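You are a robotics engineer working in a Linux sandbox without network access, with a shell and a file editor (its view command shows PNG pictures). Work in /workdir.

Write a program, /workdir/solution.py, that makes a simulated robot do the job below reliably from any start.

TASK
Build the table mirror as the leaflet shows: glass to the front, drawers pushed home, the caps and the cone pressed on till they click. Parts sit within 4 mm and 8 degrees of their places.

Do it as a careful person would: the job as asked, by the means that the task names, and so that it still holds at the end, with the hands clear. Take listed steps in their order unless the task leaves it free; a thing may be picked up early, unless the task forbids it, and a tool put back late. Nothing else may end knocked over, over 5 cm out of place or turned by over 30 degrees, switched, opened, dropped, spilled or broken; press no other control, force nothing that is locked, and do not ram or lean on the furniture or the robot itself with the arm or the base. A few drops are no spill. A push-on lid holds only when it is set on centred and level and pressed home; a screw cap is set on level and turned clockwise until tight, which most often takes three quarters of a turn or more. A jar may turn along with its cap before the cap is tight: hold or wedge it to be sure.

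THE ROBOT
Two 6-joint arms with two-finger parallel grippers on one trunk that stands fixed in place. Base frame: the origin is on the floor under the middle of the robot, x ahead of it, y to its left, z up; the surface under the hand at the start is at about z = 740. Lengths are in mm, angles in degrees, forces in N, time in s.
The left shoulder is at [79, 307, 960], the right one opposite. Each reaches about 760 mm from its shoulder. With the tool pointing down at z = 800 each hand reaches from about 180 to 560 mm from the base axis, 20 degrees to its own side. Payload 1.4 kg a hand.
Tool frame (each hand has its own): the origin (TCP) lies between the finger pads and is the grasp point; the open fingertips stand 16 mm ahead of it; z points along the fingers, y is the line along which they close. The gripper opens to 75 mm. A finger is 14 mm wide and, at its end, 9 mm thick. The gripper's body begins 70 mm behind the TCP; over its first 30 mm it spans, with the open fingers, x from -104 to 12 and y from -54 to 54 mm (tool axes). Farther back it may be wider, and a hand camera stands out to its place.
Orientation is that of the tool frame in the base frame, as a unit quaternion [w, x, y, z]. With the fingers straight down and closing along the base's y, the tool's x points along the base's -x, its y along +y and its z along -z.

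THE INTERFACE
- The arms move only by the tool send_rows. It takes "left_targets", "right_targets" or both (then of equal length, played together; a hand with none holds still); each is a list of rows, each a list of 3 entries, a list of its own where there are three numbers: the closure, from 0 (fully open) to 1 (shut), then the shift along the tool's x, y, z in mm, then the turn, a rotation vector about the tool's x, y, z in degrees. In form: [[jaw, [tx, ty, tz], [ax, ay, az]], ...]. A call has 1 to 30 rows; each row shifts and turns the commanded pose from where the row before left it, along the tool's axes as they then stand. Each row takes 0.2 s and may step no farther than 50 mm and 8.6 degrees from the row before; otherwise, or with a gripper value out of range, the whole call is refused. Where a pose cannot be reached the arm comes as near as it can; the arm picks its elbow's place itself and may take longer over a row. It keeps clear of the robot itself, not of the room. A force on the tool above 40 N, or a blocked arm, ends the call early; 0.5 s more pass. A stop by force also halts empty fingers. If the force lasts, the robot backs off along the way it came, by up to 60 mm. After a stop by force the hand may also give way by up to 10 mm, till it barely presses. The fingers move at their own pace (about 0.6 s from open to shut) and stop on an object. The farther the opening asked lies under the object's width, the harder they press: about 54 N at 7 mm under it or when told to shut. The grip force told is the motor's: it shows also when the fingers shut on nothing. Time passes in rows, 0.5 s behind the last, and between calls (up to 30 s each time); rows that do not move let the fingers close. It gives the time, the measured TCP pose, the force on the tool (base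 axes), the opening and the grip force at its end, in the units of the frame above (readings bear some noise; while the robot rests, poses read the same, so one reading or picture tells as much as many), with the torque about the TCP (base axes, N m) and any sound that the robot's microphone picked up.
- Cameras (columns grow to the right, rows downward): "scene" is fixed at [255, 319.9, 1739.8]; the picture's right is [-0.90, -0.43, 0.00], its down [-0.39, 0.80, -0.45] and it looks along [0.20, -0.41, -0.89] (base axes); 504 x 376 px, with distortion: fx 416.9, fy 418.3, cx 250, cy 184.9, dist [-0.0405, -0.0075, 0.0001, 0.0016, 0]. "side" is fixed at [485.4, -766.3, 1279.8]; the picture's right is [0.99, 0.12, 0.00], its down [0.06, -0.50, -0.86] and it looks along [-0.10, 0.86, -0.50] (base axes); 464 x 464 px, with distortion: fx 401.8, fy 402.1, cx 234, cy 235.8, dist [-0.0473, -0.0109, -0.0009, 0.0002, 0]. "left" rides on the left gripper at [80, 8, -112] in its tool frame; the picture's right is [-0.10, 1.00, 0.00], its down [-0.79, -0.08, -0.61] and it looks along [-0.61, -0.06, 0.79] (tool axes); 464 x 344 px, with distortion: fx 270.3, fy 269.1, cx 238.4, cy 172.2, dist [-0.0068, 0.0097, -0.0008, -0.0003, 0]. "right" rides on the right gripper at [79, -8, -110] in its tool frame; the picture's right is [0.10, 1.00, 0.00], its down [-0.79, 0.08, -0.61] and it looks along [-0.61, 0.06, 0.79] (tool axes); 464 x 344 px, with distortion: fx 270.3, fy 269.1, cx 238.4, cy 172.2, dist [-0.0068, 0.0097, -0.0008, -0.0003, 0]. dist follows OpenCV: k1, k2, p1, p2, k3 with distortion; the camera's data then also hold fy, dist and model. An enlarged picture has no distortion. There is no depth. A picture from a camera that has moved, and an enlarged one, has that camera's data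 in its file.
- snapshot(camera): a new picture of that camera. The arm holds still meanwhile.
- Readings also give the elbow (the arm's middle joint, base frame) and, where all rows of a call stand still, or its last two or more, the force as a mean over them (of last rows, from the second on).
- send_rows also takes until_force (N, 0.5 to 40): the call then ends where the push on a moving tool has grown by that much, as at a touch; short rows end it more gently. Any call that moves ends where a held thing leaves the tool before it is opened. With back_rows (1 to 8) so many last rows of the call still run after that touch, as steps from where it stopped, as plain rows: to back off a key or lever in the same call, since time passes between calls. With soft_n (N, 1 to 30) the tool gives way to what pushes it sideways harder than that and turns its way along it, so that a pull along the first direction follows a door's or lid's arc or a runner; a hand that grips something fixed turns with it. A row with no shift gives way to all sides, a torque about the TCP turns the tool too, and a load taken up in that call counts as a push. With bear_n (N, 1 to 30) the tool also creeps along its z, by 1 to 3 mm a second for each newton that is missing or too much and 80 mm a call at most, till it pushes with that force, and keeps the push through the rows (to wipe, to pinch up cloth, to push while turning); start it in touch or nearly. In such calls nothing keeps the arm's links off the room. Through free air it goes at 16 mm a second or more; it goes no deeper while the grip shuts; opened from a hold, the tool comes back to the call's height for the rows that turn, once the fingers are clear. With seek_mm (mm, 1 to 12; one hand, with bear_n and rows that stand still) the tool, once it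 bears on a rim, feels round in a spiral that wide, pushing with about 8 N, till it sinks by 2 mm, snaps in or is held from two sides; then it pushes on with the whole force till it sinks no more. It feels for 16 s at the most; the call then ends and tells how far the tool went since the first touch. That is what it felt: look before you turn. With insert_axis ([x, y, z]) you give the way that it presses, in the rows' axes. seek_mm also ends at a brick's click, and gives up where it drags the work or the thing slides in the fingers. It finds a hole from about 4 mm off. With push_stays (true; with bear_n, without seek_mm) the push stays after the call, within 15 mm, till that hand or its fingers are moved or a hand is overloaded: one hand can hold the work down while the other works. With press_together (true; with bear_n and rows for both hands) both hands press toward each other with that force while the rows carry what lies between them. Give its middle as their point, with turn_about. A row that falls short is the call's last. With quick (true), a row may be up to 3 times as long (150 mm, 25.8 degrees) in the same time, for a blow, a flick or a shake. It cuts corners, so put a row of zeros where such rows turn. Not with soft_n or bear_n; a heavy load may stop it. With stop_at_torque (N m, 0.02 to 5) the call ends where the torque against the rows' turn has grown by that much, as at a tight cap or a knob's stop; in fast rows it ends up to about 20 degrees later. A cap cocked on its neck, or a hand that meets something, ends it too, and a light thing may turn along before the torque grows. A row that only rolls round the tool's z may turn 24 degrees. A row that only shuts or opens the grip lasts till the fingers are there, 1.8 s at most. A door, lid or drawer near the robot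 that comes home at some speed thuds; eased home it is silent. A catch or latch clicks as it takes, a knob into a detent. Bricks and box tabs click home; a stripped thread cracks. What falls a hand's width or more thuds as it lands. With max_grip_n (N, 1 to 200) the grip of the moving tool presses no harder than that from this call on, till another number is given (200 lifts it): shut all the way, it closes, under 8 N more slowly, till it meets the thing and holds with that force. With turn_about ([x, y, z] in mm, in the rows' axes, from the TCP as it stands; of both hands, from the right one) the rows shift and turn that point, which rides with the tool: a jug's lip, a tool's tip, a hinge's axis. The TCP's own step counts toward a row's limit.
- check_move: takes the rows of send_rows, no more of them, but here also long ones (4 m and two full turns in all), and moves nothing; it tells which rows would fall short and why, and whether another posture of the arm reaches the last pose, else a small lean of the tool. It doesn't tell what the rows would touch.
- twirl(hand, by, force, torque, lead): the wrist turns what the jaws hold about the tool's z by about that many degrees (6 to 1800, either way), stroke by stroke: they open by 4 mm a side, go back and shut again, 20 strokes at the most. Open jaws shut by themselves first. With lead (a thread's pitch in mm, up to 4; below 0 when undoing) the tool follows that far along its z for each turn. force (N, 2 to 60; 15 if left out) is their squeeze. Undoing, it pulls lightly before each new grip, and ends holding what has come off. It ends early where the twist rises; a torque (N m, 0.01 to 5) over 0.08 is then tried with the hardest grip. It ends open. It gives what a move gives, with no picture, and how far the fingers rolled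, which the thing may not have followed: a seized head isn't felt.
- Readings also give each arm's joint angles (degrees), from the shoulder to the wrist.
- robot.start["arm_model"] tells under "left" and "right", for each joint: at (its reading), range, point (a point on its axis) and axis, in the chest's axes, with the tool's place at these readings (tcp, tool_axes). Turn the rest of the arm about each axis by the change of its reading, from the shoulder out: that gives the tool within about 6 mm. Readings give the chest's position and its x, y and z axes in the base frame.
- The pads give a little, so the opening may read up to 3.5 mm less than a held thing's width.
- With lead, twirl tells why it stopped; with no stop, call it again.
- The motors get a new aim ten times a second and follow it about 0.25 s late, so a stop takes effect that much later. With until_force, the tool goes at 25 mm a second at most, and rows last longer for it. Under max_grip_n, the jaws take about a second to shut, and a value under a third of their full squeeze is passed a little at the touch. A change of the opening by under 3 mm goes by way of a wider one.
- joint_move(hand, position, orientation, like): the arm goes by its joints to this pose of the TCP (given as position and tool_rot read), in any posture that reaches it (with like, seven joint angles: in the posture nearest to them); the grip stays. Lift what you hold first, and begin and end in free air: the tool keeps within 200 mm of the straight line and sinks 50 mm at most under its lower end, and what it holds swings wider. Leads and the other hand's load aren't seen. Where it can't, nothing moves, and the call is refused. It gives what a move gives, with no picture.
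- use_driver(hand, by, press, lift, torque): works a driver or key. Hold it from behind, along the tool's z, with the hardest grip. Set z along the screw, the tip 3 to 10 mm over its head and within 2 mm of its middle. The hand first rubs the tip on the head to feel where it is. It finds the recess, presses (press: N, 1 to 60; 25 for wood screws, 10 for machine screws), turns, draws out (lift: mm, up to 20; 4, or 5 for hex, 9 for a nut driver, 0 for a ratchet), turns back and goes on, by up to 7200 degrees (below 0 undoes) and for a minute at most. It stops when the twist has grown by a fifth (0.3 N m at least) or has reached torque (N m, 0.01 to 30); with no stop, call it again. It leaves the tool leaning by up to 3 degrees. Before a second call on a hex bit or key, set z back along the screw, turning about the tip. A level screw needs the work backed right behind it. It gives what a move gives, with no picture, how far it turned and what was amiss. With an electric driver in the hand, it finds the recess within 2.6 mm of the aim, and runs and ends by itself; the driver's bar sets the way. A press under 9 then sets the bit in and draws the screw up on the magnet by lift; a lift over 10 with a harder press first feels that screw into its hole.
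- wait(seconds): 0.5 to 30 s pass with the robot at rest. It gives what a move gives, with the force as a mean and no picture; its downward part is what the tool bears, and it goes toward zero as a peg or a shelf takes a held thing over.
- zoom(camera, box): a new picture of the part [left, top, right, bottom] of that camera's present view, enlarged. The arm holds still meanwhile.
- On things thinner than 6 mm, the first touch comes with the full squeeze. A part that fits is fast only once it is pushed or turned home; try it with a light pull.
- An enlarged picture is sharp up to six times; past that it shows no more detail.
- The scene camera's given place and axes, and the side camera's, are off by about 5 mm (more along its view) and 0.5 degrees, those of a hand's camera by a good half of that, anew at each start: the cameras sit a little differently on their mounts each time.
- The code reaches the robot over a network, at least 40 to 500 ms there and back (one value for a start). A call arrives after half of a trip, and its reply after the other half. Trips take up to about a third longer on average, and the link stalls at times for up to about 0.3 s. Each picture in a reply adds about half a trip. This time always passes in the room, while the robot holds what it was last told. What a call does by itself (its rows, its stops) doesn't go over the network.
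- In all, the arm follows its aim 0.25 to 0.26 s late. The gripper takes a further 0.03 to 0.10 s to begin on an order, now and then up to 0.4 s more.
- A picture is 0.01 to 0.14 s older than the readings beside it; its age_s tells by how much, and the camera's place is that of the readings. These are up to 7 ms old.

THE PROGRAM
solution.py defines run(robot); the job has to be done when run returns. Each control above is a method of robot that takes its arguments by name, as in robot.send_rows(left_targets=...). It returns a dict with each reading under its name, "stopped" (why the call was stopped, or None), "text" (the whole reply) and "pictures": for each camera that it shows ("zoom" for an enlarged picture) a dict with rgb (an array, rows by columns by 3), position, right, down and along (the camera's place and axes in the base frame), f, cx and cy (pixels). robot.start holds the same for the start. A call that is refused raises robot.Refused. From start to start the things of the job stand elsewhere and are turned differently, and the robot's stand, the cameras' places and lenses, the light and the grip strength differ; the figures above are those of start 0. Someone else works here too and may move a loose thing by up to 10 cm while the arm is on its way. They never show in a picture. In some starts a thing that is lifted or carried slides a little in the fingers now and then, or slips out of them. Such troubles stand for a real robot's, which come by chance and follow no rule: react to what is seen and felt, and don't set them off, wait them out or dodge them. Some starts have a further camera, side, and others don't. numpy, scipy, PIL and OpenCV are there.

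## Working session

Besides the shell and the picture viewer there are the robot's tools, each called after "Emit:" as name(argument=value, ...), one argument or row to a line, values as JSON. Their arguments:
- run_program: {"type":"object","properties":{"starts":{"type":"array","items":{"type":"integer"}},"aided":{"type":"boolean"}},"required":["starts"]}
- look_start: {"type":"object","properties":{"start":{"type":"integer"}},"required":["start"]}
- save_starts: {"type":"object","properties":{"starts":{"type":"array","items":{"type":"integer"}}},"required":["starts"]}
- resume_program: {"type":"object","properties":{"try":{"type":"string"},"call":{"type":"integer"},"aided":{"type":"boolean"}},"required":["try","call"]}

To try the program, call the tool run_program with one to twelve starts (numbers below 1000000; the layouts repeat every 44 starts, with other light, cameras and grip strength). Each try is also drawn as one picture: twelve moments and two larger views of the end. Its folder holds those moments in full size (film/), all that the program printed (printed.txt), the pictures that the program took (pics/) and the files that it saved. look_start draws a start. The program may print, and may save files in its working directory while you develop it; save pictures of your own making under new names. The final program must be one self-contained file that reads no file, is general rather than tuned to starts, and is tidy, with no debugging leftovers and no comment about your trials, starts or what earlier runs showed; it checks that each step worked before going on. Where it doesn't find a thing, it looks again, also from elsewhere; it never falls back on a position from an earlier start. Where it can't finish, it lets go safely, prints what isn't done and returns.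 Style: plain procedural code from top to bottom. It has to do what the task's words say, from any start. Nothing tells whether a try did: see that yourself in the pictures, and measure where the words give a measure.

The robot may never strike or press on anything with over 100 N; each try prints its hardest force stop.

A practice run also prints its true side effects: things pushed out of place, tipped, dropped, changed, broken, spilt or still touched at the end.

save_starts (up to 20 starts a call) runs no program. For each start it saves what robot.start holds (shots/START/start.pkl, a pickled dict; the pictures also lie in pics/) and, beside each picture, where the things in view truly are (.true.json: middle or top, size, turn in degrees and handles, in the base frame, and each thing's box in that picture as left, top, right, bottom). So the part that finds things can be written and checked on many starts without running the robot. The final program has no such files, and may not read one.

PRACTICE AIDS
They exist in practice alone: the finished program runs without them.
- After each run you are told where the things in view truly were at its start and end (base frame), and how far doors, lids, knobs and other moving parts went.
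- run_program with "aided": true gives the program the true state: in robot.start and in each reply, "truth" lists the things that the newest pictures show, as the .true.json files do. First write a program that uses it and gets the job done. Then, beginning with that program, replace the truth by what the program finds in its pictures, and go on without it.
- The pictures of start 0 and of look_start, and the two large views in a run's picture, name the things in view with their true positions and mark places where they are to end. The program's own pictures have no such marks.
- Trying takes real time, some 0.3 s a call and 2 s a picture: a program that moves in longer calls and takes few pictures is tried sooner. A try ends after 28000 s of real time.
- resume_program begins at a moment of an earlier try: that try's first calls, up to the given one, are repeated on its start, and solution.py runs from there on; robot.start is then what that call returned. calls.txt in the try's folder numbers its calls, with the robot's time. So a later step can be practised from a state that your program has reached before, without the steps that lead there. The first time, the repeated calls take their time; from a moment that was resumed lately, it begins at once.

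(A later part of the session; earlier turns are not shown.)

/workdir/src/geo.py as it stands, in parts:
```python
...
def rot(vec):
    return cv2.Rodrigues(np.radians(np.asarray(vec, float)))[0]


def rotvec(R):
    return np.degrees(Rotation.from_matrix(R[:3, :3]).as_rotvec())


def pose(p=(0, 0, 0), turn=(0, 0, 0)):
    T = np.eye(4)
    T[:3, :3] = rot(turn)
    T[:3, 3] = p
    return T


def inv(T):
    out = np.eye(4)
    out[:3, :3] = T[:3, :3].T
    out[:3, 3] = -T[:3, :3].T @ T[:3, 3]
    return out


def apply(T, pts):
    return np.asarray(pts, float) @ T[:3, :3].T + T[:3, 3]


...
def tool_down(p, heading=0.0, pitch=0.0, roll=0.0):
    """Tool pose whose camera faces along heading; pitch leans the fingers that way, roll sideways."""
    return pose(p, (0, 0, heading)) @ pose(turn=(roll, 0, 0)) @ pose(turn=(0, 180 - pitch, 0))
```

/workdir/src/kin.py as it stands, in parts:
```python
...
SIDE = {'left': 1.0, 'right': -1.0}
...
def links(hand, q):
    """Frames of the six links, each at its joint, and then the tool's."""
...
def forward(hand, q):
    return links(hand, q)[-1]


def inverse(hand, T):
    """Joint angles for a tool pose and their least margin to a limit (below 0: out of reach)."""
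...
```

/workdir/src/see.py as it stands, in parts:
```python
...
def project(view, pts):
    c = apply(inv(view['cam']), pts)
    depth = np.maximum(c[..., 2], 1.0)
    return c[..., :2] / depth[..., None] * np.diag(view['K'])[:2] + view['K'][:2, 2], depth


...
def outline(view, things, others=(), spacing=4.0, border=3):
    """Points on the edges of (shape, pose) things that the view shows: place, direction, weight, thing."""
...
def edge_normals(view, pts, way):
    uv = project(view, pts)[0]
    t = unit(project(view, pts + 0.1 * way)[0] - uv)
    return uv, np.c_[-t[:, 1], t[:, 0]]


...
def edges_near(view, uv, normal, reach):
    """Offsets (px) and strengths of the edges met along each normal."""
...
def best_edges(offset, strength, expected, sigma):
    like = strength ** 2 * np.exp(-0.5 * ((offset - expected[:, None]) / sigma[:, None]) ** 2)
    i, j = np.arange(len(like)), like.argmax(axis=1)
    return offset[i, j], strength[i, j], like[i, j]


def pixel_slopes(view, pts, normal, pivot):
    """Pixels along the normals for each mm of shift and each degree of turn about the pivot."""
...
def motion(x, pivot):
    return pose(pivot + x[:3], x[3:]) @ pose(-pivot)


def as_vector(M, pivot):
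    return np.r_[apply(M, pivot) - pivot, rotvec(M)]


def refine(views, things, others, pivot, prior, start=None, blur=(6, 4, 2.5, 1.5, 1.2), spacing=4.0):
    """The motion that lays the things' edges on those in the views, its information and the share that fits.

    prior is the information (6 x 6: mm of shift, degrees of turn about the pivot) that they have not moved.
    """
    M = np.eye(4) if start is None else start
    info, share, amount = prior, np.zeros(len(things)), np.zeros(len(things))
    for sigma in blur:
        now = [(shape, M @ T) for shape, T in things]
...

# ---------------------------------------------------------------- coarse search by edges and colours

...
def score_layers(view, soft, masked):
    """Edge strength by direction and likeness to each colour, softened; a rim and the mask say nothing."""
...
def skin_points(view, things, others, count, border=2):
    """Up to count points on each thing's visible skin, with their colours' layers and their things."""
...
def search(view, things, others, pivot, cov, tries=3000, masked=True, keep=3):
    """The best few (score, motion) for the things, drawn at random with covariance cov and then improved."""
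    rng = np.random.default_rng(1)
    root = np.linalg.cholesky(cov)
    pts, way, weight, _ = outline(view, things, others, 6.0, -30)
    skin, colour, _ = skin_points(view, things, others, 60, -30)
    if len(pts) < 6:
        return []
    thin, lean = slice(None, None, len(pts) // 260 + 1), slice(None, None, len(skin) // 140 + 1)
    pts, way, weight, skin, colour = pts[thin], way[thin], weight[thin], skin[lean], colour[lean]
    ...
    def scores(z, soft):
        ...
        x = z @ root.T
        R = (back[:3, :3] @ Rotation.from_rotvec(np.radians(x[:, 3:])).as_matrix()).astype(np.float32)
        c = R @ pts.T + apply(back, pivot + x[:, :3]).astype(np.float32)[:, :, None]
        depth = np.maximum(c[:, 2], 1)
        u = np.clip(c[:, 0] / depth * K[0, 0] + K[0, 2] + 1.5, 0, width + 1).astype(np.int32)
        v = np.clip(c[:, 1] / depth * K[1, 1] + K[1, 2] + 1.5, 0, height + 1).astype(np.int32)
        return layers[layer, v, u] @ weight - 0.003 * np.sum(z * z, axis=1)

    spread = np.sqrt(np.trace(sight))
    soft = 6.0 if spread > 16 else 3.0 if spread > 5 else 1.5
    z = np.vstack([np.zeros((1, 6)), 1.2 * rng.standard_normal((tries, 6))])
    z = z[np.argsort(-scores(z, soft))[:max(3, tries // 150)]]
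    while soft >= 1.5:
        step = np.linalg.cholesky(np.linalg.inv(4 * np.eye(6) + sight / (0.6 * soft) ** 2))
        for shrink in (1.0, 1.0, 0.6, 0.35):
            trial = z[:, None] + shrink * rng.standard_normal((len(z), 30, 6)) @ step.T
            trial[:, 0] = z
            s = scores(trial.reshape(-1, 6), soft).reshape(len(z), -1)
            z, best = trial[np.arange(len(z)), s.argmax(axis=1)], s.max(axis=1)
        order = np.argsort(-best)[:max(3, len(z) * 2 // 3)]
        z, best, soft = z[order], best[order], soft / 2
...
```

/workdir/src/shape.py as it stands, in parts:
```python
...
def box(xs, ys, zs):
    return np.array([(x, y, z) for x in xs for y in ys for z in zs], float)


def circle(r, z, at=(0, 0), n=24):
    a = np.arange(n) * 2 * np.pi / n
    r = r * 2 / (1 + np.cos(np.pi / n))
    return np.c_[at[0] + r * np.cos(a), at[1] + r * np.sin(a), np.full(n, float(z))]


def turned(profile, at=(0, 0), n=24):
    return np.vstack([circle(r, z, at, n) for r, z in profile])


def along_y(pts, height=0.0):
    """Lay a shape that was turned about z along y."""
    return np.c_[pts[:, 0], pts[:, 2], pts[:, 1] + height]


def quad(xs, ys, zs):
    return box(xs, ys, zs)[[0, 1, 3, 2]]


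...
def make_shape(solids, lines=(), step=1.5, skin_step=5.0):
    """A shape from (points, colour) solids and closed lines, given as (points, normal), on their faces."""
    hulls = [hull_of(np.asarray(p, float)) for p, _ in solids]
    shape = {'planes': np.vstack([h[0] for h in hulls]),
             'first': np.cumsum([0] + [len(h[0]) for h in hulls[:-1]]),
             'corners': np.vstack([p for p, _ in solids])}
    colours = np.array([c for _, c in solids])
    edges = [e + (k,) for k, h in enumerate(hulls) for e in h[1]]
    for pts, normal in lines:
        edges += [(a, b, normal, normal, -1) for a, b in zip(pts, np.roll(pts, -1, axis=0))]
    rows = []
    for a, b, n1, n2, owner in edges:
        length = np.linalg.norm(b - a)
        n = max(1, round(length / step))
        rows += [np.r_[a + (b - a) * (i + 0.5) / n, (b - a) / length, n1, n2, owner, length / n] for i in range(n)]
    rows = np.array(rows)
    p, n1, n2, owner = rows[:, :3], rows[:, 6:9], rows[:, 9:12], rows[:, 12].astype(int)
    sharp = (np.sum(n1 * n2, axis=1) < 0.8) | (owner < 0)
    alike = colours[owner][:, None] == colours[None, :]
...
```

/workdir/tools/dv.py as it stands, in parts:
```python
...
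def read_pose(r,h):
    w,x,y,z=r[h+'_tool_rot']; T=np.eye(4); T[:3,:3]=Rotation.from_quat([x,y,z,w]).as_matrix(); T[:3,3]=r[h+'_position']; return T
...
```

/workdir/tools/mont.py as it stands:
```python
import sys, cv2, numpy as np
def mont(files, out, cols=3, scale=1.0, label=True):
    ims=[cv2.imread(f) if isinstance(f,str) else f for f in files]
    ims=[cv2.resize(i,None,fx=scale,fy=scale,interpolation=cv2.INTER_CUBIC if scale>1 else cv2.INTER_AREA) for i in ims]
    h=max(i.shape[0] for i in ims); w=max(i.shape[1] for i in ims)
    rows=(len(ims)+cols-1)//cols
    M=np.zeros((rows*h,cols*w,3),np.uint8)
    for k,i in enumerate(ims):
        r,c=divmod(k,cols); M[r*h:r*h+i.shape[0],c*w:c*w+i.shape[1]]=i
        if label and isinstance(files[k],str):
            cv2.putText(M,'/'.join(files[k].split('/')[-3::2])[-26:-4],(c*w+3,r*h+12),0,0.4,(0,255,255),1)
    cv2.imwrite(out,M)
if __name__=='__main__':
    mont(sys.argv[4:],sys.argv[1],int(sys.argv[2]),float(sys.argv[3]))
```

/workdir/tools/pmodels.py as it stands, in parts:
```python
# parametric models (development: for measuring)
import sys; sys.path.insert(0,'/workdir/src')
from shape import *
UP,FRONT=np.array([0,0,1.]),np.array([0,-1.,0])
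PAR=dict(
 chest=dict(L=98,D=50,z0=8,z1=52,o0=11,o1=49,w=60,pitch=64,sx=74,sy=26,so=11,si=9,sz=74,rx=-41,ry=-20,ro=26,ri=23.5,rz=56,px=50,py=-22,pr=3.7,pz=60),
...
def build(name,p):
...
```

View /workdir/v/a.png

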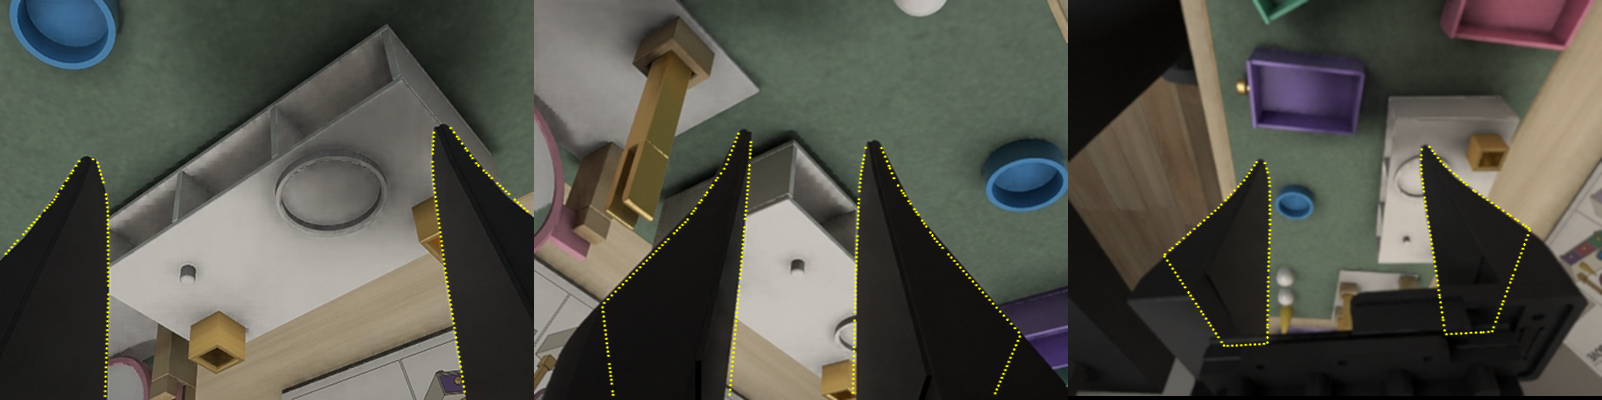

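```bash
cd /workdir/tools; cat > k2.py <<'E'
from dv import *
G=pickle.load(open('/workdir/v/groups3.pkl','rb')); XX=pickle.load(open('/workdir/v/X.pkl','rb'))
def feats(h,q,dirn):
    Ls=links(h,q); p=Ls[-1][:3,3]; s=SIDE[h]
    ax=[-s*Ls[0][:3,2],Ls[1][:3,1],Ls[2][:3,1],Ls[3][:3,1],s*Ls[4][:3,0],s*Ls[5][:3,2]]
    Jq=np.array([np.r_[np.radians(np.cross(a,p-L[:3,3])),a] for a,L in zip(ax,Ls)]).T
    R=Ls[-1][:3,:3]; Jt=np.kron(np.eye(2),R)
    Jb=np.eye(6); Jb[:3,3:]=np.radians(np.cross(np.eye(3),p-(400,0,800))).T
    com=[(Ls[1][:3,3]+Ls[2][:3,3])/2,(Ls[2][:3,3]+Ls[3][:3,3])/2,Ls[4][:3,3],apply(Ls[-1],(-44,0,-90))]; m=[1.2,1.0,.5,.9]
    tau=np.array([sum(mm*np.cross(c-Ls[j][:3,3],(0,0,-9.81))@ax[j]/1000 for k,(c,mm) in enumerate(zip(com,m)) if k+1>=min(j,4)) for j in range(6)])
    return dict(q=Jq*2.5,tool=Jt*[2,2,3,.4,.4,.4],base=Jb*[4,4,4,.3,.3,.3],bigbase=Jb*[15,15,15,1,1,1],bigtool=Jt*[5,5,5,2,2,2],scale=Jq*(q-[20,20,90,50,90,0])*0.015,grav=Jq*tau*[0,.2,.2,.6,.6,.6],back=Jq*dirn*0.2,gsign=Jq*np.tanh(tau/0.1)*0.2)
sets=[]
for s in (0,5,17):
  for h in SIDE:
    gs=[g for g in G if g['s']==s and g['cam']==h and g['run']!='004_start0']
    Q=[inverse(h,read_pose(g['read'],h))[0] for g in gs]; TT=[g['C']@inv(XX[s,h]) for g in gs]
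    prev=[np.array([-35,-25,120,85,90,0])]+Q[:-1]
    F=[feats(h,q,np.sign(q-p)) for q,p in zip(Q,prev)]
    Y=np.array([np.r_[T[:3,3]-forward(h,q)[:3,3],rotvec(T@inv(forward(h,q)))] for q,T in zip(Q,TT)])
    sets.append((s,h,F,Y))
sg=np.array([.8,.8,.8,.2,.2,.2])
for keys in (['q'],['q','tool','base'],['bigtool','base'],['bigtool','bigbase'],['q','bigtool','bigbase'],['q','tool','base','scale'],['q','tool','base','grav'],['q','tool','base','back'],['q','tool','base','gsign'],['q','tool','base','scale','grav'],['q','tool','base','scale','grav','back'],['q','bigtool','bigbase','scale','grav','back']):
    E=[];co=[]
    for s,h,F,Y in sets:
        A=np.array([np.hstack([f[k] for k in keys])/sg[:,None] for f in F]); y=Y/sg
        for i in range(len(F)):
            m=np.arange(len(F))!=i; a=A[m].reshape(-1,A.shape[2]); x=np.linalg.solve(a.T@a+np.eye(a.shape[1]),a.T@y[m].ravel()); E.append((y[i]-A[i]@x)*sg)
        co.append(x)
    print(keys,np.sqrt(np.mean(np.square(E),axis=0)))
    if keys==['q','tool','base','scale','grav','back']: print(np.array(co)[:,18:].round(1))
E
python3 k2.py
```

```text
['q'] [1.73 1.95 2.17 0.3  0.37 0.18]
['q', 'tool', 'base'] [1.18 1.23 1.56 0.25 0.35 0.17]
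['bigtool', 'base'] [1.61 1.99 2.28 0.46 0.6  0.19]
['bigtool', 'bigbase'] [1.6  2.03 2.41 0.44 0.55 0.19]
['q', 'bigtool', 'bigbase'] [1.22 1.24 1.51 0.25 0.36 0.18]
['q', 'tool', 'base', 'scale'] [1.18 1.17 1.54 0.25 0.31 0.19]
['q', 'tool', 'base', 'grav'] [1.17 1.19 1.56 0.26 0.33 0.17]
['q', 'tool', 'base', 'back'] [1.28 1.16 1.61 0.25 0.34 0.18]
['q', 'tool', 'base', 'gsign'] [1.16 1.23 1.58 0.25 0.33 0.17]
['q', 'tool', 'base', 'scale', 'grav'] [1.18 1.17 1.55 0.25 0.31 0.19]
['q', 'tool', 'base', 'scale', 'grav', 'back'] [1.25 1.12 1.64 0.26 0.32 0.2 ]
[[-0.1  1.  -0.9 -1.1 -1.5 -0.1  0.  -0.2 -0.1  0.2  0.7  0.  -0.3 -0.4 -0.1  0.1 -0.4 -0.4]
 [ 0.4  0.2  0.4 -0.  -0.8  0.2  0.   0.3  0.1  0.2  0.4  0.  -0.3 -0.  -0.  -0.2  0.1 -0.2]
 [-0.6  0.  -0.3 -0.9 -0.8 -0.2  0.   0.1  0.8  0.9  0.4 -0.  -0.2 -0.5 -0.   0.3 -0.3 -0.1]
 [ 0.3  0.2  1.1 -0.6 -0.6 -0.   0.   0.5  0.3 -0.5  0.3  0.  -0.1  0.  -0.2 -0.3 -0.2  0.2]
 [ 0.7  0.2  0.1 -0.5  0.  -0.   0.   0.6  0.8  0.3 -0.   0.  -0.3 -0.4 -0.3 -0.2 -0.2  0.3]
 [ 0.3 -0.  -0.1 -0.  -0.3  0.1  0.   0.1  0.2  0.9  0.1  0.  -0.7  0.1  0.3  0.4 -0.2 -0.1]]
['q', 'bigtool', 'bigbase', 'scale', 'grav', 'back'] [1.25 1.14 1.57 0.25 0.33 0.19]
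```

```bash
cd /workdir
python3 - <<'E'
s=open('/workdir/src/shape.py').read()
s=s.replace("""        edges += [(a, b, normal, normal, -1) for a, b in zip(pts, np.roll(pts, -1, axis=0))]
""","""        normals = np.broadcast_to(normal, pts.shape)
        edges += [(a, b, n, n, -1) for a, b, n in zip(pts, np.roll(pts, -1, axis=0), normals)]
""")
open('/workdir/src/shape.py','w').write(s)
s=open('/workdir/src/see.py').read()
a=s.index("def refine(");b=s.index("# ---------------------------------------------------------------- coarse search")
open('/workdir/tools/old_refine.py','w').write(s[a:b])
s=s[:a]+'''def middle_of(shape, T):
    return apply(T, shape['middle'])


def adjust(views, things, slacks, others, pivot, cov, start=None, blur=(3, 2, 1.4, 1.1)):
    """Lay the things' edges on those in the views of one camera.

    The things share one motion about the pivot (covariance cov: the camera's error), and each has one of
    its own about its middle (covariances slacks). start holds first guesses of the things' poses.
    Gives the shared motion and its covariance, and each thing's pose without it, share of matched edges
    and amount of edges in view.
    """
    n = len(things)
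    prior = block_diag(*[np.linalg.inv(c) for c in [cov] + list(slacks)])
    shared, poses = start or (np.eye(4), [T for _, T in things])
    info, share, amount = prior, np.zeros(n), np.zeros(n)
    for sigma in blur:
        now = [(shape, shared @ T) for (shape, _), T in zip(things, poses)]
        middles = np.array([middle_of(*thing) for thing in now])
        rows = []
        for view in views:
            pts, way, weight, owner = outline(view, now, others)
            if len(pts):
                uv, normal = edge_normals(view, pts, way)
                J = np.zeros((len(pts), n + 1, 6))
                J[:, 0] = pixel_slopes(view, pts, normal, apply(shared, pivot))
                J[np.arange(len(pts)), owner + 1] = pixel_slopes(view, pts, normal, middles[owner])
                noise = np.hypot(0.9, 0.25 * view['K'][0, 0] / project(view, pts)[1])
                rows.append((J.reshape(len(pts), -1), weight, owner, noise) + edges_near(view, uv, normal, int(4 * sigma) + 3))
        if not rows:
            break
        J, weight, owner, noise, offset, strength = (np.concatenate(x) for x in zip(*rows))
        x0 = np.concatenate([as_vector(shared, pivot)] +
                            [as_vector(T @ inv(T0), middle_of(shape, T0)) for (shape, T0), T in zip(things, poses)])
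        x = np.zeros(len(x0))
        for _ in range(4):
            found, clear, like = best_edges(offset, strength, J @ x, sigma * noise)
            w = 0.25 * weight * like / noise ** 2
            info = prior + J.T @ (w[:, None] * J)
            x = np.linalg.solve(info, J.T @ (w * found) - prior @ x0)
        shared = motion(x[:6], apply(shared, pivot)) @ shared
        poses = [motion(d, middle_of(shape, T)) @ T for (shape, _), T, d in zip(things, poses, x[6:].reshape(n, 6))]
        fits = np.minimum(clear / 0.5, 1) * np.exp(-0.5 * ((found - J @ x) / (1.3 * noise)) ** 2)
        amount = np.bincount(owner, weight, n)
        share = np.bincount(owner, weight * fits, n) / np.maximum(amount, 1e-6)
    return {'shared': shared, 'cov': np.linalg.inv(info)[:6, :6], 'poses': poses, 'share': share, 'amount': amount}


def spread(*sigmas):
    return np.diag(np.square(np.array(sigmas, float)))


EXACT = spread(*[0.001] * 6)


'''+s[b:]
s=s.replace("from shape import *\n","from shape import *\nfrom scipy.linalg import block_diag\n")
s=s.replace("    spread = np.sqrt(np.trace(sight))\n    soft = 6.0 if spread > 16 else 3.0 if spread > 5 else 1.5\n","    scatter = np.sqrt(np.trace(sight))\n    soft = 6.0 if scatter > 16 else 3.0 if scatter > 5 else 1.5\n")
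s=s.replace("""    z = z[np.argsort(-scores(z, soft))[:max(3, tries // 150)]]
""","""    first = scores(z, soft)
    if not keep:
        return [(first.max(), motion(root @ z[first.argmax()], pivot))]
    z = z[np.argsort(-first)[:max(3, tries // 150)]]
""").replace('drawn at random with covariance cov and then improved."""','drawn at random with covariance cov.\n\n    They are then improved step by step; with keep 0 the best draw is given as it is.\n    """')
s+='''

def colour_share(view, thing, others):
    """How much of a thing's visible skin has the colours that it should have."""
    pts, layer, _ = skin_points(view, [thing], others, 150)
    if len(pts) < 5:
        return 0.0
    u, v = np.round(project(view, pts)[0]).astype(int).T
    return float(score_layers(view, 1.5, False)[layer, v + 1, u + 1].mean())


def locate(views, thing, others, cov, tries=1500, masked=True):
    """Search for one thing round its supposed pose, first in the last view: its pose and how well it fits."""
    shape, T = thing
    pivot = middle_of(shape, T)
    best = {'T': T, 'share': 0.0, 'amount': 0.0, 'colour': 0.0, 'score': 0.0}
    for _, M in search(views[-1], [thing], others, pivot, cov, tries, masked):
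        fit = adjust(views, [thing], [cov], others, pivot, EXACT, (np.eye(4), [M @ T]), (2, 1.4, 1.1))
        colour = colour_share(views[-1], (shape, fit['poses'][0]), others)
        score = fit['share'][0] * min(1.0, 0.3 + colour)
        if score > best['score']:
            best = {'T': fit['poses'][0], 'share': fit['share'][0], 'amount': fit['amount'][0], 'colour': colour,
                    'score': score}
    return best
'''
open('/workdir/src/see.py','w').write(s)
E
cat > src/parts.py <<'E'
from shape import *


# ---------------------------------------------------------------- the parts and the gripper
# Each part's origin is the middle of its foot (a drawer's: of its front's foot; the mirror's: its centre),
# with x to the right and y to the back as seen from its front.

TABLE_Z, FELT_Z = 740.0, 748.0
UP, FRONT = np.array([0, 0, 1.0]), np.array([0, -1.0, 0])
CHEST_TOP, BAY_FLOOR, BAY_PITCH = 52.3, 12.6, 64.0
SOCKETS, RING, PEG = [(-74.0, 26.0), (74.0, 26.0)], (-40.3, -19.8), (50.0, -22.0)
POST_HEIGHT, FORK_DEPTH, TAB_HALF, DRAWER_LENGTH = 107.0, 31.5, 10.8, 90.0
DRAWERS = {'green drawer': -BAY_PITCH, 'pink drawer': 0.0, 'purple drawer': BAY_PITCH}


def square(at, half, zs):
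    return box((at[0] - half, at[0] + half), (at[1] - half, at[1] + half), zs)


def chest_shape():
    solids = [(box((-98, 98), (-50, 50), (9, CHEST_TOP)), 'white'),
              (turned([(3.8, CHEST_TOP), (3.8, CHEST_TOP + 7.5)], PEG, 12), 'white')]
    solids += [(square(at, 11.2, (CHEST_TOP, 74.2)), 'gold') for at in SOCKETS]
    lines = [(quad((x - 30.25, x + 30.25), (-50,), (BAY_FLOOR, 49.6)), FRONT) for x in DRAWERS.values()]
    lines += [(square(at, 8.7, (74.2,))[[0, 1, 3, 2]], UP) for at in SOCKETS]
    outward = circle(1, 0, n=32)
    for radius, facing in ((26.2, outward), (23.3, -outward)):
        lines += [(circle(radius, CHEST_TOP + 4, RING, 32), UP), (circle(radius, CHEST_TOP, RING, 32), facing)]
    return make_shape(solids, lines)


def drawer_shape(colour):
    tray = np.vstack([box((-28.9, 28.9), (3, 86), (0, 31)), box((-26.8, 26.8), (DRAWER_LENGTH,), (2.5, 31))])
    return make_shape([(box((-29, 29), (0, 3), (0, 34)), colour), (tray, colour),
                       (along_y(turned([(6.8, -15), (6.8, -7.5)], n=16), 17), 'gold'),
                       (along_y(turned([(3.3, -7.5), (3.3, 0)], n=12), 17), 'gold')],
                      [(quad((-26, 26), (3.3, DRAWER_LENGTH - 3), (31,)), UP)], skin_step=4)


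def post_shape():
    fork = POST_HEIGHT - FORK_DEPTH
    tines = [np.vstack([box((-6.9, 6.9), (s * 3.1, s * 6.9), (fork, POST_HEIGHT - 3)),
                        box((-6.9, 6.9), (s * 5.7, s * 6.9), (POST_HEIGHT,))]) for s in (-1, 1)]
    return make_shape([(p, 'gold') for p in [square((0, 0), 6.9, (0, fork))] + tines], step=1.0, skin_step=3)


def mirror_shape():
    tabs = [(box((s * 55, s * 80.5), (-2.35, 2.35), (-TAB_HALF, TAB_HALF)), 'rose') for s in (-1, 1)]
    shape = make_shape([(along_y(turned([(56.6, -4.9), (56.6, 4.9)], n=48)), 'rose')] + tabs,
                       [(along_y(circle(51.1, -4.9, n=48)), FRONT)], skin_step=3)
    glass = (shape['skin'][:, 1] < -4.8) & (np.hypot(shape['skin'][:, 0], shape['skin'][:, 2]) < 52)
    shape['skin_colour'][glass] = ''
    return shape


def stand_shape():
    solids = [(box((-83.7, 83.7), (-62, 62), (0, 3.5)), 'white')]
    for s in (-1, 1):
        xs = (s * 74.2 - 7.8, s * 74.2 + 7.8)
        solids += [(square((s * 40, -45), 13, (3.5, 21.6)), 'wood'), (box(xs, (32.2, 57.8), (3.5, 52)), 'wood'),
                   (box(xs, (32.2, 40.9), (52, 66)), 'wood'), (box(xs, (49.1, 57.8), (52, 66)), 'wood')]
    return make_shape(solids, [(square((s * 40, -45), 9, (21.6,))[[0, 1, 3, 2]], UP) for s in (-1, 1)])


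def finger_shape(side):
    """A finger whose pad lies in y = 0; only its outline is trusted."""
    rings = [box((a, b), (0, side * y), (z,)) for z, a, b, y in (
        (14.6, -2.5, 5, 2.8), (12, -6.9, 7, 2.8), (-4, -19.5, 7.7, 4.4), (-24, -31.4, 8.6, 9.6), (-48, -48, 10, 18.9),
        (-68, -66, 11, 21))]
    shape = make_shape([(np.vstack(pair), 'black') for pair in zip(rings, rings[1:])], step=1.0, skin_step=20)
    near_tip = shape['edge'][:, 2] > -44
    shape.update({key: shape[key][near_tip] for key in ('edge', 'way', 'n1', 'n2', 'length')})
    shape['sharp'] = np.zeros(near_tip.sum(), bool)
    return shape


def all_shapes():
    shapes = {name: drawer_shape(name.split()[0]) for name in DRAWERS}
    shapes.update(
        chest=chest_shape(), post=post_shape(), mirror=mirror_shape(), stand=stand_shape(),
        board=make_shape([(box((-300, 300), (-150, 150), (-8, 0)), 'felt')],
                         [(quad((-296.8, 296.8), (-146.8, 146.8), (0,)), UP)], step=3, skin_step=15),
        cap=make_shape([(turned([(13.2, 0), (13.4, 12), (11.4, 17.5), (8.3, 20.2), (2, 22)]), 'white')], step=1, skin_step=2),
        cone=make_shape([(turned([(11.9, 0), (11.9, 8.7), (2.2, 49.5)]), 'yellow')], step=1, skin_step=2),
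        dish=make_shape([(turned([(22.1, 0), (22.1, 16.1)], n=32), 'blue')], [(circle(19, 16.1, n=32), UP)], 1, 3),
        palm=make_shape([(box((-104, 12), (-54, 54), (-100, -67)), 'black')], step=20, skin_step=20),
        fingers=(finger_shape(1), finger_shape(-1)))
    return shapes


SHAPES = all_shapes()


def shape_of(name):
    return SHAPES[name.rstrip(' 12')]


def gripper_at(T, gap):
    """The two fingers and the palm as (shape, pose)."""
    return [(SHAPES['fingers'][0], T @ pose((0, gap / 2, 0))), (SHAPES['fingers'][1], T @ pose((0, -gap / 2, 0))),
            (SHAPES['palm'], T)]
E
cat > tools/dv.py <<'E'
import sys,pickle,json,glob,time; sys.path.insert(0,'/workdir/src'); sys.path.insert(0,'/workdir/tools')
from see import *
from kin import *
from parts import *
from mont import mont
np.set_printoptions(precision=2,suppress=True,linewidth=200)
def draw(view,things,others=(),scale=1.5,col=(0,255,255),im=None,text=None):
    if im is None: im=cv2.resize(view['rgb'][...,::-1],None,fx=scale,fy=scale,interpolation=cv2.INTER_CUBIC).copy()
    if things:
        pts,way,w,o=outline(view,things,others,spacing=4)
        for p in project(view,pts)[0]:
            q=(p+0.5)*scale-0.5
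            cv2.circle(im,(int(q[0]*16),int(q[1]*16)),10,col,-1,cv2.LINE_AA,4)
    if text: cv2.putText(im,text,(3,14),0,0.45,(255,255,255),1)
    return im
def truth_world(things):
    W={};n={'post':0,'cap':0}
    for t in things:
        nm=t['name']; c=np.array(t['centre'])
        if 'yaw' not in t: continue
        T=pose(c,(0,0,t['yaw']))
        if 'chest' in nm: W['chest']=T@pose((0,0,-37))
        elif 'drawer' in nm: W[nm.split()[0]+' drawer']=T@pose((0,-37.5,-17))
        elif 'cap' in nm: n['cap']+=1; W[f"cap {n['cap']}"]=T@pose((0,0,-11))
        elif 'post' in nm: n['post']+=1; W[f"post {n['post']}"]=T@pose((0,0,-53.5))
        elif 'round' in nm: W['mirror']=T
        elif 'dish' in nm: W['dish']=T@pose((0,0,-8))
        elif 'cone' in nm: W['cone']=T@pose((0,0,-25))
        elif 'stand' in nm: W['stand']=T@pose((0,0,-33))
        elif 'board' in nm: W['board']=T@pose((0,0,4))
    return W
def start_truth(s):
    T={}
    for f in glob.glob(f'/workdir/shots/{s}/pics/*.true.json'):
        for t in json.load(open(f))['things']: T[(t['name'],tuple(t['centre']))]=t
    return list(T.values())
def full_truth(s):
    W=truth_world(start_truth(s))
    if 'stand' not in W: W['stand']=W['mirror']@pose((0,-45,-64))
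    if 'board' not in W: W['board']=W['stand']@pose((-205,-55,0))
    return W
E
mkdir -p tools/old; mv tools/m[1-5].py tools/k[12].py tools/c1.py tools/pmodels.py tools/old_refine.py tools/old/
cd tools; cat > r1.py <<'E'
from dv import *
# farthest mirror (stand) that the right hand can take with the jaws along its normal
for y in (-300,-200,-125):
  for lean in (0,8,16):
    out=[]
    for hd,pitch in ((90,-45),(90,-20),(90,0),(90,20),(90,45),(90,65),(-90,-45),(-90,-20),(-90,0),(-90,20),(-90,45)):
        best=0
        for x in range(450,720,5):
            d=np.array([0,np.sin(np.radians(hd))*np.sin(np.radians(pitch)),-np.cos(np.radians(pitch))])
            T=tool_down(np.array([x,y,812+25])-48*d,hd,pitch); T[:3,:3]=rot((0,-lean,0))@T[:3,:3]
            if inverse('right',T)[1]>1: best=x
        out.append(best)
    print(y,lean,out)
E
python3 r1.py
```

```text
-300 0 [505, 550, 560, 555, 515, 0, 505, 550, 560, 555, 515]
-300 8 [545, 585, 595, 595, 565, 0, 545, 585, 595, 595, 565]
-300 16 [570, 615, 630, 630, 605, 0, 570, 615, 630, 630, 605]
-200 0 [0, 500, 540, 560, 570, 535, 565, 570, 560, 525, 0]
-200 8 [0, 545, 575, 595, 600, 580, 590, 600, 595, 570, 0]
-200 16 [475, 575, 610, 630, 635, 605, 610, 630, 630, 610, 0]
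-125 0 [0, 0, 510, 550, 580, 585, 585, 570, 545, 0, 0]
-125 8 [0, 490, 545, 585, 610, 610, 605, 600, 580, 535, 0]
-125 16 [0, 525, 585, 620, 640, 635, 630, 635, 615, 575, 0]
```

```bash
cd /workdir && ls -la . src tools && cat src/geo.py src/kin.py
```

```text
.:
total 44
drwxr-xr-x  9 agent agent 4096 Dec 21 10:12 .
drwxr-xr-x 22 root  root  4096 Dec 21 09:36 ..
drwxr-xr-x  2 agent agent 4096 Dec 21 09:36 pics
drwxr-xr-x  8 agent agent 4096 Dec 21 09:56 runs
drwxr-xr-x 22 agent agent 4096 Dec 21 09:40 shots
-rw-r--r--  1 agent agent 1620 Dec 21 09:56 solution.py
drwxr-xr-x  3 agent agent 4096 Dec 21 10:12 src
drwxr-xr-x  3 agent agent 4096 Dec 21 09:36 start0
drwxr-xr-x  3 agent agent 4096 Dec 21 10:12 tools
drwxr-xr-x  2 agent agent 4096 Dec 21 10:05 v

src:
total 56
drwxr-xr-x 3 agent agent  4096 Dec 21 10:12 .
drwxr-xr-x 9 agent agent  4096 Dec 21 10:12 ..
drwxr-xr-x 2 agent agent  4096 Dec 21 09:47 __pycache__
-rw-r--r-- 1 agent agent  2895 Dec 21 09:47 dev0.py
-rw-r--r-- 1 agent agent  1626 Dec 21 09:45 geo.py
-rw-r--r-- 1 agent agent  2227 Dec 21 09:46 kin.py
-rw-r--r-- 1 agent agent  5078 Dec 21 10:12 parts.py
-rw-r--r-- 1 agent agent 15715 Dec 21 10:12 see.py
-rw-r--r-- 1 agent agent  4943 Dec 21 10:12 shape.py

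tools:
total 28
drwxr-xr-x 3 agent agent 4096 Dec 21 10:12 .
drwxr-xr-x 9 agent agent 4096 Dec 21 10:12 ..
-rw-r--r-- 1 agent agent 1902 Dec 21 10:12 dv.py
-rw-r--r-- 1 agent agent  788 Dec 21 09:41 mont.py
drwxr-xr-x 2 agent agent 4096 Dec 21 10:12 old
-rw-r--r-- 1 agent agent  629 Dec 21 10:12 r1.py
-rw-r--r-- 1 agent agent  950 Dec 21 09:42 tab.py
import numpy as np
import cv2
from scipy.spatial.transform import Rotation


# ---------------------------------------------------------------- rigid motions (mm, degrees)

def rot(vec):
    return cv2.Rodrigues(np.radians(np.asarray(vec, float)))[0]


def rotvec(R):
    return np.degrees(Rotation.from_matrix(R[:3, :3]).as_rotvec())


def pose(p=(0, 0, 0), turn=(0, 0, 0)):
    T = np.eye(4)
    T[:3, :3] = rot(turn)
    T[:3, 3] = p
    return T


def inv(T):
    out = np.eye(4)
    out[:3, :3] = T[:3, :3].T
    out[:3, 3] = -T[:3, :3].T @ T[:3, 3]
    return out


def apply(T, pts):
    return np.asarray(pts, float) @ T[:3, :3].T + T[:3, 3]


def shifted(T, d):
    out = T.copy()
    out[:3, 3] += d
    return out


def unit(v):
    v = np.asarray(v, float)
    return v / np.maximum(np.linalg.norm(v, axis=-1, keepdims=True), 1e-9)


def yaw_of(T):
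    return np.degrees(np.arctan2(T[1, 0] - T[0, 1], T[0, 0] + T[1, 1]))


def tilt_of(T):
    return np.degrees(np.arccos(np.clip(T[2, 2], -1, 1)))


def wrap(a, period=360.0):
    return (a + period / 2) % period - period / 2


def gap_between(A, B):
    """Distance and angle between two poses."""
    return np.linalg.norm(A[:3, 3] - B[:3, 3]), np.linalg.norm(rotvec(inv(A) @ B))


def blend(A, B, s):
    T = A @ pose(turn=s * rotvec(inv(A) @ B))
    T[:3, 3] = (1 - s) * A[:3, 3] + s * B[:3, 3]
    return T


def tool_down(p, heading=0.0, pitch=0.0, roll=0.0):
    """Tool pose whose camera faces along heading; pitch leans the fingers that way, roll sideways."""
    return pose(p, (0, 0, heading)) @ pose(turn=(roll, 0, 0)) @ pose(turn=(0, 180 - pitch, 0))
from geo import *


# ---------------------------------------------------------------- arm kinematics

SIDE = {'left': 1.0, 'right': -1.0}
BASE_X, BASE_Y, BASE_Z, SHOULDER_OUT = 60.0, 300.0, 960.0, 20.0
UPPER_ARM, FOREARM, WRIST_LINK = 264.0, (245.0, 60.0), 74.0
WRIST_IN_TOOL = np.array([-44.0, 0.0, -166.3])
JOINT_LOW = np.array([-148.0, -88.0, 2.0, -88.0, 2.0, -118.0])
JOINT_HIGH = np.array([173.0, 118.0, 175.0, 88.0, 178.0, 118.0])
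TOOL_AT_REST = np.diag([-1.0, 1.0, -1.0])


def links(hand, q):
    """Frames of the six links, each at its joint, and then the tool's."""
    s = SIDE[hand]
    T1 = pose((BASE_X, s * BASE_Y, BASE_Z), (0, 0, -s * q[0]))
    T2 = T1 @ pose((SHOULDER_OUT, 0, 0), (0, q[1], 0))
    T3 = T2 @ pose((0, 0, UPPER_ARM), (0, q[2] - 90, 0))
    T4 = T3 @ pose((FOREARM[0], 0, FOREARM[1]), (0, q[3] - 90, 0))
    T5 = T4 @ pose((0, 0, -WRIST_LINK), (s * (q[4] - 90), 0, 0))
    T6 = T5 @ pose(turn=(0, 0, s * q[5]))
    return [T1, T2, T3, T4, T5, T6, T6 @ pose(turn=(0, 180, 0)) @ pose(-WRIST_IN_TOOL)]


def forward(hand, q):
    return links(hand, q)[-1]


def inverse(hand, T):
    """Joint angles for a tool pose and their least margin to a limit (below 0: out of reach)."""
    s = SIDE[hand]
    w = apply(T, WRIST_IN_TOOL) - (BASE_X, s * BASE_Y, BASE_Z)
    az = np.degrees(np.arctan2(w[1], w[0]))
    M = rot((0, 0, -az)) @ T[:3, :3] @ TOOL_AT_REST
    pitch = np.arctan2(M[0, 2], M[2, 2])
    lean = -np.degrees(np.arcsin(np.clip(M[1, 2], -1, 1)))
    spin = np.degrees(np.arctan2(M[1, 0], M[1, 1]))
    r = np.hypot(w[0], w[1]) + WRIST_LINK * np.sin(pitch) - SHOULDER_OUT
    h = w[2] + WRIST_LINK * np.cos(pitch)
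    fore, d = np.hypot(*FOREARM), np.hypot(r, h)
    c = (d * d - UPPER_ARM ** 2 - fore ** 2) / (2 * UPPER_ARM * fore)
    bend = np.arccos(np.clip(c, -1, 1))
    q2 = np.degrees(np.arctan2(r, h) - np.arctan2(fore * np.sin(bend), UPPER_ARM + fore * np.cos(bend)))
    q3 = np.degrees(bend + np.arctan2(FOREARM[1], FOREARM[0]))
    q = np.array([-s * az, q2, q3, wrap(np.degrees(pitch) - q2 - q3 + 180), 90 + s * lean, s * spin])
    stretch = np.degrees(bend) - 12 if c < 1 else -12 - 100 * (c - 1)
    return q, min((q - JOINT_LOW).min(), (JOINT_HIGH - q).min(), stretch)
```

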